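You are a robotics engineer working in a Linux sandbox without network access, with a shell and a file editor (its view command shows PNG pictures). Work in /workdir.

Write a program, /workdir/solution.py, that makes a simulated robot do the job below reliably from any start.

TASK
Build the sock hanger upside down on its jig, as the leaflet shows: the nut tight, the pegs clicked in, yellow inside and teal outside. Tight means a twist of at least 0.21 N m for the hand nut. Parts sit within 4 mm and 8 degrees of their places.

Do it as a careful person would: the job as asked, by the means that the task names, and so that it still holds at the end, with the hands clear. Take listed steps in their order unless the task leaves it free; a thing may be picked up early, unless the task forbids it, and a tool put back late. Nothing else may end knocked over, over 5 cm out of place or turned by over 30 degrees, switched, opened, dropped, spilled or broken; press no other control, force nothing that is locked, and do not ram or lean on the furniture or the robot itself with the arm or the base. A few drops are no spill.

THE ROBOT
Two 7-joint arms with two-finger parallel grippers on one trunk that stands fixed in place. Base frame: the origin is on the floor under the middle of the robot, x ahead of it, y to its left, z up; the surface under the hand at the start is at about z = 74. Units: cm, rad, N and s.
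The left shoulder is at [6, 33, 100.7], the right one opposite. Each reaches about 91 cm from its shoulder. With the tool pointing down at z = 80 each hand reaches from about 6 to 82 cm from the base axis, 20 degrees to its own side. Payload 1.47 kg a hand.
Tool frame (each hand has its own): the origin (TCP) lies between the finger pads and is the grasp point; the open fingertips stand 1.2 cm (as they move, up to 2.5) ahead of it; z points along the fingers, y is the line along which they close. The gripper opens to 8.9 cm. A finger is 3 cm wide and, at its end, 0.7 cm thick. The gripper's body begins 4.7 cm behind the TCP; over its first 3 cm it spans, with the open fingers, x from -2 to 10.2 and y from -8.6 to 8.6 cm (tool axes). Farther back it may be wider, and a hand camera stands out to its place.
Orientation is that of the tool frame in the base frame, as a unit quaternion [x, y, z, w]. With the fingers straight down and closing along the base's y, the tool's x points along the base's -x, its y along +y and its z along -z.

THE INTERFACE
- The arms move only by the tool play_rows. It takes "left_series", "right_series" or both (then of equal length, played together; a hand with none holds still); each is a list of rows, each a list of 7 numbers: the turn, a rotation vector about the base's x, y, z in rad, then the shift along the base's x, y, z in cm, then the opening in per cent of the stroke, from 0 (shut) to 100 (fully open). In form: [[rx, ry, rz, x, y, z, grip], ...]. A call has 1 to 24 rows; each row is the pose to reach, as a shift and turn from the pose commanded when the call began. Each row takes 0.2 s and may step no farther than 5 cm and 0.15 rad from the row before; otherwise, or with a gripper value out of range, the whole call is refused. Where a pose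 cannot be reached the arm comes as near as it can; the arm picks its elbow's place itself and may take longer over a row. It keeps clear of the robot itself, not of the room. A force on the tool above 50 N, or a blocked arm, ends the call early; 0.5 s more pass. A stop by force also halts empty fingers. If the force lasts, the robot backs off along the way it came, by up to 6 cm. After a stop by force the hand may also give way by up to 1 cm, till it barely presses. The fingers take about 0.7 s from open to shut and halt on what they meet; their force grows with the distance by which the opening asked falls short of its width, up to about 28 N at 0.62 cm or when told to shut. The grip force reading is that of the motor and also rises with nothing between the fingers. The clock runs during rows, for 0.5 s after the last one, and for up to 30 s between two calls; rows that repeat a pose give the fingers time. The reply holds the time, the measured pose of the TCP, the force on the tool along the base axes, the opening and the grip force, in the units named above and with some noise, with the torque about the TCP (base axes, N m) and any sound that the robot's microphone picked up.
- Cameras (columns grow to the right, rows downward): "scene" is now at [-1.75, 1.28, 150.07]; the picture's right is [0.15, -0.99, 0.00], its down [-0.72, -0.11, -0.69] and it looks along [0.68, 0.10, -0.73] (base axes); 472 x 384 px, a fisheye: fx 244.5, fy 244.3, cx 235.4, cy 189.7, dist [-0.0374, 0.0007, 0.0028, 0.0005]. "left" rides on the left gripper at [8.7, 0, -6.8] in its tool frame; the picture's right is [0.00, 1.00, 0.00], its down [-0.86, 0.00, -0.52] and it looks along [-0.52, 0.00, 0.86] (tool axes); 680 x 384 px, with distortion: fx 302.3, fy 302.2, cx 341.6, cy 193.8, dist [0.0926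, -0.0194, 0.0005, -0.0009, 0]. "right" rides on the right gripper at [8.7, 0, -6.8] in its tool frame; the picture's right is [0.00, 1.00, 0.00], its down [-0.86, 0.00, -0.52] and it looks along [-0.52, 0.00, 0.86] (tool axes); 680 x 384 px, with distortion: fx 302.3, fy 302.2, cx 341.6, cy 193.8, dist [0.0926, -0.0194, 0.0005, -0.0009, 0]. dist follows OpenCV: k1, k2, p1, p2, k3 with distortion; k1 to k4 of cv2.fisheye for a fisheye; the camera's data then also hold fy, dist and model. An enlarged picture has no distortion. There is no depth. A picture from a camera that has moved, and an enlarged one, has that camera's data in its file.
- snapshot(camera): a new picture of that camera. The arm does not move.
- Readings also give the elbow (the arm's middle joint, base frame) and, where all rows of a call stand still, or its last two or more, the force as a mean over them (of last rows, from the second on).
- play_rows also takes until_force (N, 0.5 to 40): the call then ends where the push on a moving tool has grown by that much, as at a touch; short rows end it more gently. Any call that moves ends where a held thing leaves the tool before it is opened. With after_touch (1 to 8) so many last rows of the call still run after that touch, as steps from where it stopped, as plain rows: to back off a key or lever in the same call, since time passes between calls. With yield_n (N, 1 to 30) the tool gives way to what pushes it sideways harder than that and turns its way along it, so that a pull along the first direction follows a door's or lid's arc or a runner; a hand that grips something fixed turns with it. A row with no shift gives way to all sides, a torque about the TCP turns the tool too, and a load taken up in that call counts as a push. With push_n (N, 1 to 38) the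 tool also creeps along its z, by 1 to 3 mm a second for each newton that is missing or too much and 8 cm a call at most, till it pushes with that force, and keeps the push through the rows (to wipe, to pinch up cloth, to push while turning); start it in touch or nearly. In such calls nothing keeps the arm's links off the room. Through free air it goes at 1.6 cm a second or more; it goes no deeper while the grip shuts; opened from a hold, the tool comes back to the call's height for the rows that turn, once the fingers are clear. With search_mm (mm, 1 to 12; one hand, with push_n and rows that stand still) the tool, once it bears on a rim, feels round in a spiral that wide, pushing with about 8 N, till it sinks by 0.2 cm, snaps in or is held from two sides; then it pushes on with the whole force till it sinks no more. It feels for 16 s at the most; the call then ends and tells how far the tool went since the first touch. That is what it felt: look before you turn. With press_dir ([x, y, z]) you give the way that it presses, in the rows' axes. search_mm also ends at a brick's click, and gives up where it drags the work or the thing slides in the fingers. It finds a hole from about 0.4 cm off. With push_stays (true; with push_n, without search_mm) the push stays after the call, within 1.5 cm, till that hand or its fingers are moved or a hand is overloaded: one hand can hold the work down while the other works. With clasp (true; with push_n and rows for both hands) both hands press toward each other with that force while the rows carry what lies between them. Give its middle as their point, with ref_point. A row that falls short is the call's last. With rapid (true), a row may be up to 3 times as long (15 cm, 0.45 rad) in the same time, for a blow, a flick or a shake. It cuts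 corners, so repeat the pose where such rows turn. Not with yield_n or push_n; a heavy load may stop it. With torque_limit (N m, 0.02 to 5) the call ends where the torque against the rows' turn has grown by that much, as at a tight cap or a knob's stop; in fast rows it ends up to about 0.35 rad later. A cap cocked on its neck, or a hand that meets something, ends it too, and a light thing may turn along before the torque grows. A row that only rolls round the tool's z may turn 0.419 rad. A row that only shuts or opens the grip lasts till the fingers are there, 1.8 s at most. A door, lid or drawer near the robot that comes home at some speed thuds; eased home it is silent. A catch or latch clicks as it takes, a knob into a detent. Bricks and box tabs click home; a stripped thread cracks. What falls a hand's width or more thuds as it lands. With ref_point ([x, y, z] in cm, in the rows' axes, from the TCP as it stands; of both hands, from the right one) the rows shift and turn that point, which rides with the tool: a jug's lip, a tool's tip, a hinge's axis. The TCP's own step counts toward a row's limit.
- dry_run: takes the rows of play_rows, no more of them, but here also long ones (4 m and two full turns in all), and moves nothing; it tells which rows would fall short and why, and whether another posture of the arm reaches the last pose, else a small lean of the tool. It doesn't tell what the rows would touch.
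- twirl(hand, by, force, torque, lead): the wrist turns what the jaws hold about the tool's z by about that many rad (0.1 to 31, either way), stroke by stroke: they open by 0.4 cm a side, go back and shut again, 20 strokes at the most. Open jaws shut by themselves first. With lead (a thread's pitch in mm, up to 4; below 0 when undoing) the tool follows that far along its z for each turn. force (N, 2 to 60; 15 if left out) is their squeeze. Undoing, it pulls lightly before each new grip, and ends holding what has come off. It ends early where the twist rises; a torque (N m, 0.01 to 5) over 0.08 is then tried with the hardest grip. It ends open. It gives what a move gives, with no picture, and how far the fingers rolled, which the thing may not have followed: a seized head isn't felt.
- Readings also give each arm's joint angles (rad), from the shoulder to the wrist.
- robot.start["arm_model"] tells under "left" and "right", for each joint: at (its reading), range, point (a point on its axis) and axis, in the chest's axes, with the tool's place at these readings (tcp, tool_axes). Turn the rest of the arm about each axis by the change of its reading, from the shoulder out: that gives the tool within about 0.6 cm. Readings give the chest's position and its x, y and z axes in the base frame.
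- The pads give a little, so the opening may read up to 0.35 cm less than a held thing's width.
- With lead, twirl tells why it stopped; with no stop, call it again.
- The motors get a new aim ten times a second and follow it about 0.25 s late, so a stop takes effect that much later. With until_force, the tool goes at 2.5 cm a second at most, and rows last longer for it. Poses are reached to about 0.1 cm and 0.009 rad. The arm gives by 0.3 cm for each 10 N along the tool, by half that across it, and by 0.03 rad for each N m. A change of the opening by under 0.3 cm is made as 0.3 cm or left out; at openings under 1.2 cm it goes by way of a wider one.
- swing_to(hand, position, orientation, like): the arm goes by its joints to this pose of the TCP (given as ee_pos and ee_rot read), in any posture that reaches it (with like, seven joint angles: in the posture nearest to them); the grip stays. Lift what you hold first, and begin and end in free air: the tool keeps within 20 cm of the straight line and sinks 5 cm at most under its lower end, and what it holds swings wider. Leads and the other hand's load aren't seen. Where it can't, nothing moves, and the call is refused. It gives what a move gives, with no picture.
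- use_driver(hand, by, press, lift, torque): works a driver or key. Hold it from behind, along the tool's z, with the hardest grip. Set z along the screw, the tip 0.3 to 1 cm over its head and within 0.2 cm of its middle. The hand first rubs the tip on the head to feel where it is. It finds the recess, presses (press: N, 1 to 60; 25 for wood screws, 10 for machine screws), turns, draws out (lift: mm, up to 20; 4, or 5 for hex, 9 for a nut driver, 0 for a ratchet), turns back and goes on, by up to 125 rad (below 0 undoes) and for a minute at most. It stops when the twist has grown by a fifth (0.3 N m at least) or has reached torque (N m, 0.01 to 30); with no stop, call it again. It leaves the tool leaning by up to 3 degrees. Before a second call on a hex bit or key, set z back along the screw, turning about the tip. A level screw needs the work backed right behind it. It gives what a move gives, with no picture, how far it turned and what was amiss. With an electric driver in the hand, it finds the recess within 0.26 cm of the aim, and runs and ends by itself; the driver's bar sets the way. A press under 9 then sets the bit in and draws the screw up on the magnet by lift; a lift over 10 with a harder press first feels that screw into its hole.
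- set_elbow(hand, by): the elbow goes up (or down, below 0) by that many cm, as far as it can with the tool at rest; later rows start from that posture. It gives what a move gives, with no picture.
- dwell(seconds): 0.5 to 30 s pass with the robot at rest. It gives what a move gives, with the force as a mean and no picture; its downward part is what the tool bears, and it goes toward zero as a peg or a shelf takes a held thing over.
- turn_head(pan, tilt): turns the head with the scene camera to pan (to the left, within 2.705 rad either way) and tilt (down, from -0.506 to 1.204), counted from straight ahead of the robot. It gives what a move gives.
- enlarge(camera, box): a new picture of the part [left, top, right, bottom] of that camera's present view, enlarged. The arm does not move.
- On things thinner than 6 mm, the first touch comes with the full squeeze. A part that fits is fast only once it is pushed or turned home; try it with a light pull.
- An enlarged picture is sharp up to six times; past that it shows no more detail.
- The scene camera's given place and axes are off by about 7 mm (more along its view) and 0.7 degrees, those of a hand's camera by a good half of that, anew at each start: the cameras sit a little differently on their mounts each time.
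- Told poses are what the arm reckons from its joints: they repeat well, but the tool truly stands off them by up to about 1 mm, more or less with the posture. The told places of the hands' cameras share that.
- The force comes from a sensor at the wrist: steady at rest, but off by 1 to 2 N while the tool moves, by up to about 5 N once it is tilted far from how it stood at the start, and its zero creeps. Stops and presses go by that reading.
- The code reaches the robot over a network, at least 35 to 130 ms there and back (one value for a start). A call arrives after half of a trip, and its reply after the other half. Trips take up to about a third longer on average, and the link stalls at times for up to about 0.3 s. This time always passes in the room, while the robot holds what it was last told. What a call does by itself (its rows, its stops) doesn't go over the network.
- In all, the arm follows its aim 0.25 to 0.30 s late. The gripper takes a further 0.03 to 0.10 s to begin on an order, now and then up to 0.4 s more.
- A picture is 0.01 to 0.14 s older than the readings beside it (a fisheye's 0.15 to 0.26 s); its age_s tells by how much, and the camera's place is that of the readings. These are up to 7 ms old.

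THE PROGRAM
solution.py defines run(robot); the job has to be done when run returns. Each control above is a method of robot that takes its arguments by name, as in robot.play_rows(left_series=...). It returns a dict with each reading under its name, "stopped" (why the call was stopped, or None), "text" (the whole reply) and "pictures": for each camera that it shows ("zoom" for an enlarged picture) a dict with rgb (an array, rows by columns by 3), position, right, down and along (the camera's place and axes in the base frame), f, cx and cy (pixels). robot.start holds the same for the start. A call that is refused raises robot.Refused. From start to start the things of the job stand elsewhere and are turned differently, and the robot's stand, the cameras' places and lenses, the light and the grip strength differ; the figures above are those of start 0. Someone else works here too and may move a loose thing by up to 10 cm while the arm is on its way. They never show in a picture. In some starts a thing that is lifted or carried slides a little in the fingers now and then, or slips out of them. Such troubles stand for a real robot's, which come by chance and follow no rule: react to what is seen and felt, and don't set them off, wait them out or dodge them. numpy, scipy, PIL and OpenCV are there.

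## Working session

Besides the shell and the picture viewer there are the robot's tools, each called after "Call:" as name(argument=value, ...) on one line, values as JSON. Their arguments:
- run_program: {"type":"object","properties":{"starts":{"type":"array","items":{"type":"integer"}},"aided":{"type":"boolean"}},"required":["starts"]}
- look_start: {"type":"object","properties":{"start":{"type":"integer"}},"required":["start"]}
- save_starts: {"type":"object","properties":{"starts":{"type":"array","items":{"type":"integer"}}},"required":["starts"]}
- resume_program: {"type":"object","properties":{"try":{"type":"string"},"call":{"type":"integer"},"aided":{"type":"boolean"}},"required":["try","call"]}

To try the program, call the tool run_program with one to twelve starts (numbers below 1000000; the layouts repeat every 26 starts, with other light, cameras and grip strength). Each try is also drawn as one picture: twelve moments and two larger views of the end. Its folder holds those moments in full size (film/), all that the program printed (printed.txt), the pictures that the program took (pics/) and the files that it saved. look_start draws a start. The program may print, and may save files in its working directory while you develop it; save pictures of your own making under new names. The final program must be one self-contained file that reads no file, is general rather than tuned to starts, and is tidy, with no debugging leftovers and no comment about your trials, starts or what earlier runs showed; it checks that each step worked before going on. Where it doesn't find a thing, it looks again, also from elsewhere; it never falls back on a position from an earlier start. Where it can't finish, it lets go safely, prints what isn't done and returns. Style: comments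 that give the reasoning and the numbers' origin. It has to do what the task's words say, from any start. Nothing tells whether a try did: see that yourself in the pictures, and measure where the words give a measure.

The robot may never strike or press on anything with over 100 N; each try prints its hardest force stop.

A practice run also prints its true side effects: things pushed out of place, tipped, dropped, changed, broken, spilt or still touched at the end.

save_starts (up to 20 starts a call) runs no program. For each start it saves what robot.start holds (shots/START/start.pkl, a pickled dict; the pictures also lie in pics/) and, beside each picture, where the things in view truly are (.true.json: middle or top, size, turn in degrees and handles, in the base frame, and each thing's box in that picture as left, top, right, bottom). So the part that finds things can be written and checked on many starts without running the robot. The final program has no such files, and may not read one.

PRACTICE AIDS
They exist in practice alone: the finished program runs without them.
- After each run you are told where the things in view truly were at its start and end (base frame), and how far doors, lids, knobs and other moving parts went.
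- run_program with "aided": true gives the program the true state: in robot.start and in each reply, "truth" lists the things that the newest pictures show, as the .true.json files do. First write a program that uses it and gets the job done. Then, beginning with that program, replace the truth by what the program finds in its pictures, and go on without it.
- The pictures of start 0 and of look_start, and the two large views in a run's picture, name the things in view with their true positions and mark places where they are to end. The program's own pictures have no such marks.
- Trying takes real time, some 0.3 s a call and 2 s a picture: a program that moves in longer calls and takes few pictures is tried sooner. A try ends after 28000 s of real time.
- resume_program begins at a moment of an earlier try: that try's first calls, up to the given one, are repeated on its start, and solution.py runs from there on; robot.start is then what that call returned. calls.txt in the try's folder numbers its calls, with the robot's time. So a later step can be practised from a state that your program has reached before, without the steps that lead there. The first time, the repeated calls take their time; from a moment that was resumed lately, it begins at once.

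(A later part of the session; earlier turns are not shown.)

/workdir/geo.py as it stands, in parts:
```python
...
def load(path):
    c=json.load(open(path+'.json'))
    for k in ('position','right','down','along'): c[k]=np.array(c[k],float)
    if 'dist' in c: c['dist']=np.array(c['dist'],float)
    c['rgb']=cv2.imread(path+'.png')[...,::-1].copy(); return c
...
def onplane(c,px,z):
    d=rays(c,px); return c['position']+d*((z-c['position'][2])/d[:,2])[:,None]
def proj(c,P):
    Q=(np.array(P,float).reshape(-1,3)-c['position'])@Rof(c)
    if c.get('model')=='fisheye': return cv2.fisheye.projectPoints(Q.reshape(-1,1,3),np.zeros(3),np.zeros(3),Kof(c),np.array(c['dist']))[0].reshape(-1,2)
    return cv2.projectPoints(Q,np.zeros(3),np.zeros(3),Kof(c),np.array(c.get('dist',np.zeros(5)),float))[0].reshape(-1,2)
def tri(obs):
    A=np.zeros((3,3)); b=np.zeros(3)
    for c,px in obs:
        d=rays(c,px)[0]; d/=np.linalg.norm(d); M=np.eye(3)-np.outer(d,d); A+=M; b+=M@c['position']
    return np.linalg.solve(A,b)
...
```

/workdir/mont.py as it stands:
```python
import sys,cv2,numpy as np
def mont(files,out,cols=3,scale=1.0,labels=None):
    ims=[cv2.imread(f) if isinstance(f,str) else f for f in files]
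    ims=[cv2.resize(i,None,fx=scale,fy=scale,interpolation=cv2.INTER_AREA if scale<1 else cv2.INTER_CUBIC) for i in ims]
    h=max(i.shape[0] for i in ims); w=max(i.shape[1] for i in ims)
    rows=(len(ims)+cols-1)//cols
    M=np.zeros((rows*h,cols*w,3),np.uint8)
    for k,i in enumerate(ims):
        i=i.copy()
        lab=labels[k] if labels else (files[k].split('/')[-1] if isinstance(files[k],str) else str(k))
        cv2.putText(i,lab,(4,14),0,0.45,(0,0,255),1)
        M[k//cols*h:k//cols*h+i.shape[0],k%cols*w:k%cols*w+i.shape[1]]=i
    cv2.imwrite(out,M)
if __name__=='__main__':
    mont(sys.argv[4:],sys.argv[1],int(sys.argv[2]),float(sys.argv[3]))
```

View /workdir/my/m.png

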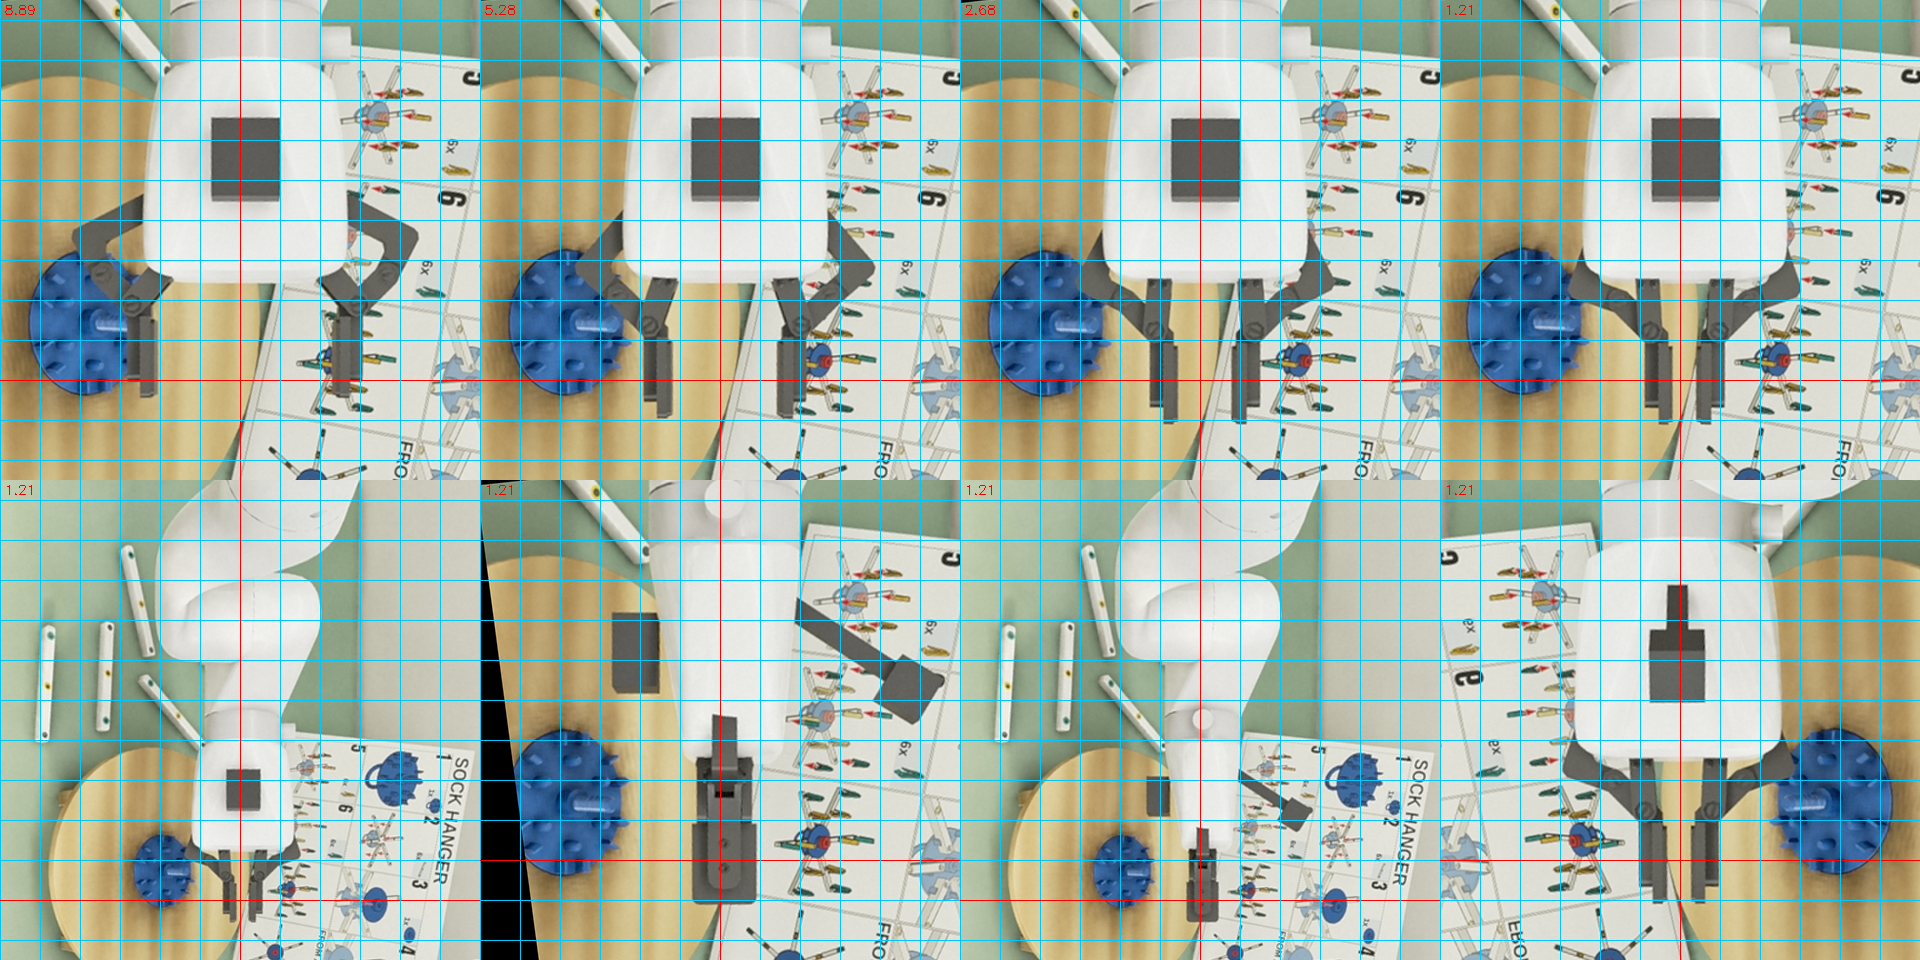

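View /workdir/my/m2.png

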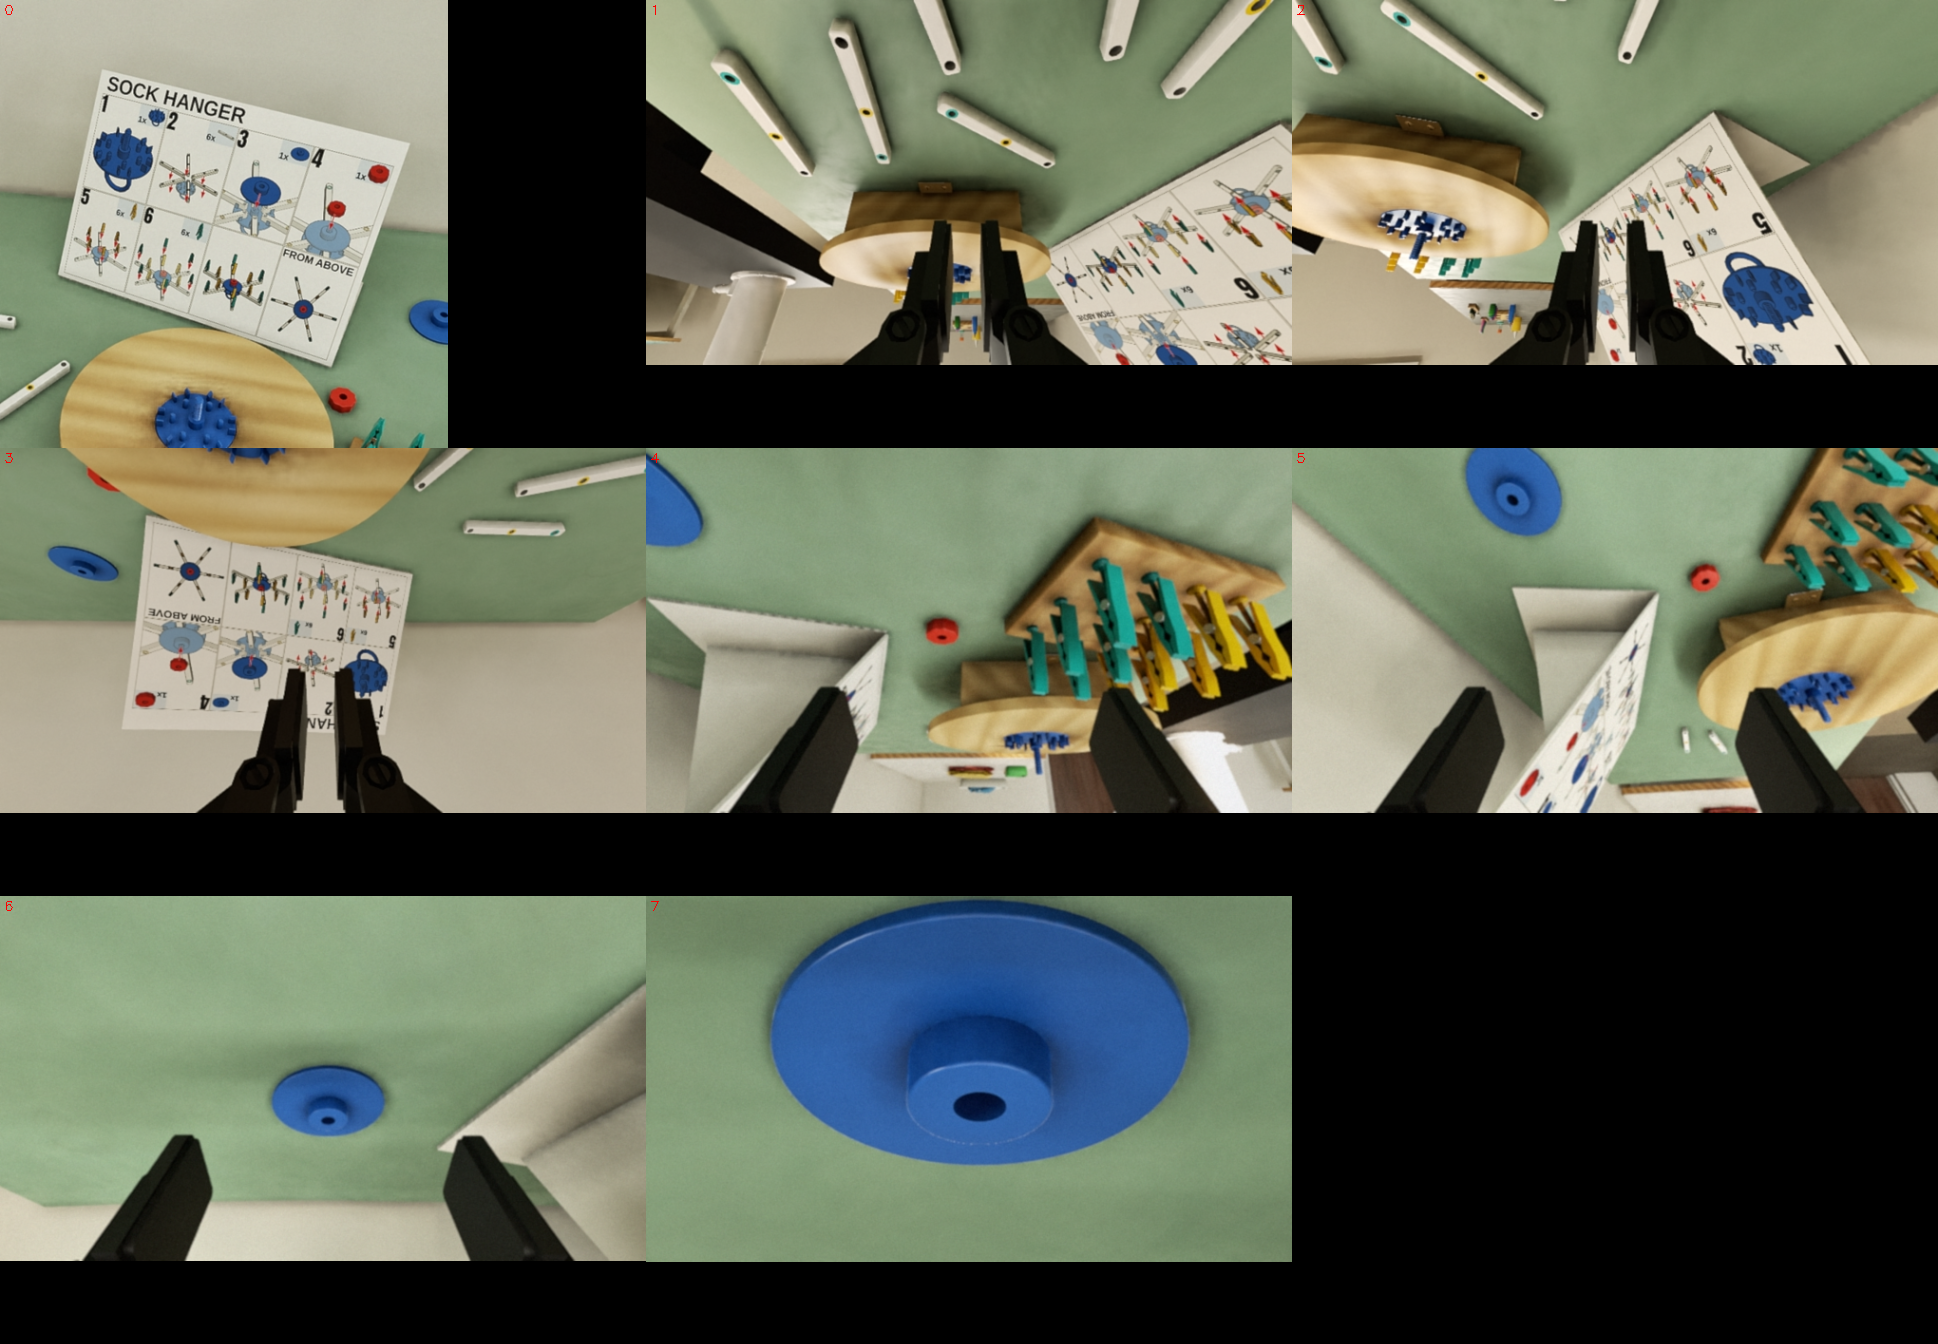

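```bash
cd /workdir; cat > t.py <<'E'
from geo import *
from mont import mont
log=pickle.load(open('runs/007_start0/log2.pkl','rb'))
def U(p,off,s=.95): return (np.array(p)-off+.5)/s-.5
a=log[8]['z']; b=log[11]['c']
for n,p,q in [('BL',(59,274),(412,573)),('BR',(333,366),(147,515)),('TL',(103,70),(385,735)),('TR',(410,143),(123,728))]:
    print(n,tri([(a,U(p,(0,0))),(b,U(q,(0,448)))]).round(1),onplane(b,U(q,(0,448)),74.2).round(1))
print('back',onplane(log[13]['c'],[U((1512,588),(1292,448)),U((1658,591),(1292,448))],74.1).round(1),onplane(log[10]['c'],[U((1716,112),(1292,0)),U((1812,163),(1292,0))],74.1).round(1))
print('leg',onplane(log[9]['c'],[U(p,(646,0)) for p in [(851,192),(1018,193),(918,183),(952,183)]],74.).round(1))
z=log[-1]['z']; o=(646,896)
for zz,p,q in[(74.4,(772,1040),(1188,1040)),(75.6,(907,1100),(1053,1100)),(75.6,(953,1107),(1006,1107))]:
    P=onplane(z,[U(p,o),U(q,o)],zz); print(np.linalg.norm(P[0]-P[1]).round(2),P.mean(0).round(2))
print('rack',onplane(log[12]['c'],[U(p,(646,448)) for p in [(1097,535),(1283,582),(1005,632)]],75.5).round(1))
ims=[cv2.imread(f'shots/{s}/pics/000_{c}.png') for s in (1,2,3,5,6,7,8,12,15,16,20,21) for c in ('left','right')]
mont(ims,'my/m.png',4,0.7)
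# table extents
L=pickle.load(open('my/lay.pkl','rb'))
for s in range(26):
    c=load(f'shots/{s}/pics/000_scene'); H=L[s][0]
    xs,ys=np.meshgrid(np.arange(10,120,.5),np.arange(-90,120,.5),indexing='ij')
    px=proj(c,np.c_[xs.ravel(),ys.ravel(),np.full(xs.size,74.)]).reshape(*xs.shape,2).astype(np.float32)
    im=cv2.remap(c['rgb'],px,None,1).astype(float); m=cv2.morphologyEx(((im[...,1]>im[...,0]*1.06)&(im[...,1]>im[...,2]*1.03)).astype(np.uint8),cv2.MORPH_OPEN,np.ones((9,9)))>0
    m&=abs(ys-H[1])<75
    print(s,np.round([xs[m].min()-H[0],xs[m].max()-H[0],ys[m].min()-H[1],ys[m].max()-H[1]]),end='; ')
E
python3 t.py
```

```text
BL [86.2 22.6 71.2] [[82.5 20.9 74.2]]
BR [ 68.1 -18.   75.8] [[ 69.7 -19.2  74.2]]
TL [ 95.8  16.6 100.7] [[398.6  76.8  74.2]]
TR [ 82.6 -22.7 100.7] [[ 301.2 -162.4   74.2]]
back [[ 87.1 -24.5  74.1]
 [ 68.6 -18.9  74.1]] [[81.8 20.5 74.1]
 [99.5 15.1 74.1]]
leg [[39.7  8.1 74. ]
 [61.   7.8 74. ]
 [48.5 10.4 74. ]
 [52.6 10.4 74. ]]
8.74 [ 79.65 -34.72  74.4 ]
3.01 [ 80.11 -34.73  75.6 ]
1.1 [ 80.37 -34.73  75.6 ]
rack [[ 52.1 -33.2  75.5]
 [ 37.1 -28.3  75.5]
 [ 56.5 -21.2  75.5]]
0 [-20.  52. -70.  71.]; 1 [-20.  52. -71.  69.]; 2 [-21.  53. -71.  72.]; 3 [-20.  49. -68.  68.]; 4 [-20.  52. -68.  70.]; 5 [-20.  51. -67.  69.]; 6 [-20.  51. -69.  69.]; 7 [-20.  52. -71.  69.]; 8 [-21.  51. -72.  70.]; 9 [-20.  51. -69.  71.]; 10 [-20.  52. -70.  71.]; 11 [-20.  52. -70.  71.]; 12 [-20.  51. -70.  70.]; 13 [-21.  52. -69.  71.]; 14 [-20.  51. -69.  69.]; 15 [-20.  52. -70.  70.]; 16 [-20.  51. -67.  69.]; 17 [-20.  50. -69.  70.]; 18 [-21.  53. -71.  73.]; 19 [-20.  51. -69.  70.]; 20 [-20.  50. -69.  69.]; 21 [-19.  51. -51.  69.]; 22 [-20.  53. -70.  70.]; 23 [-20.  53. -70.  69.]; 24 [-20.  53. -71.  70.]; 25 [-21.  53. -70.  72.]; 
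```

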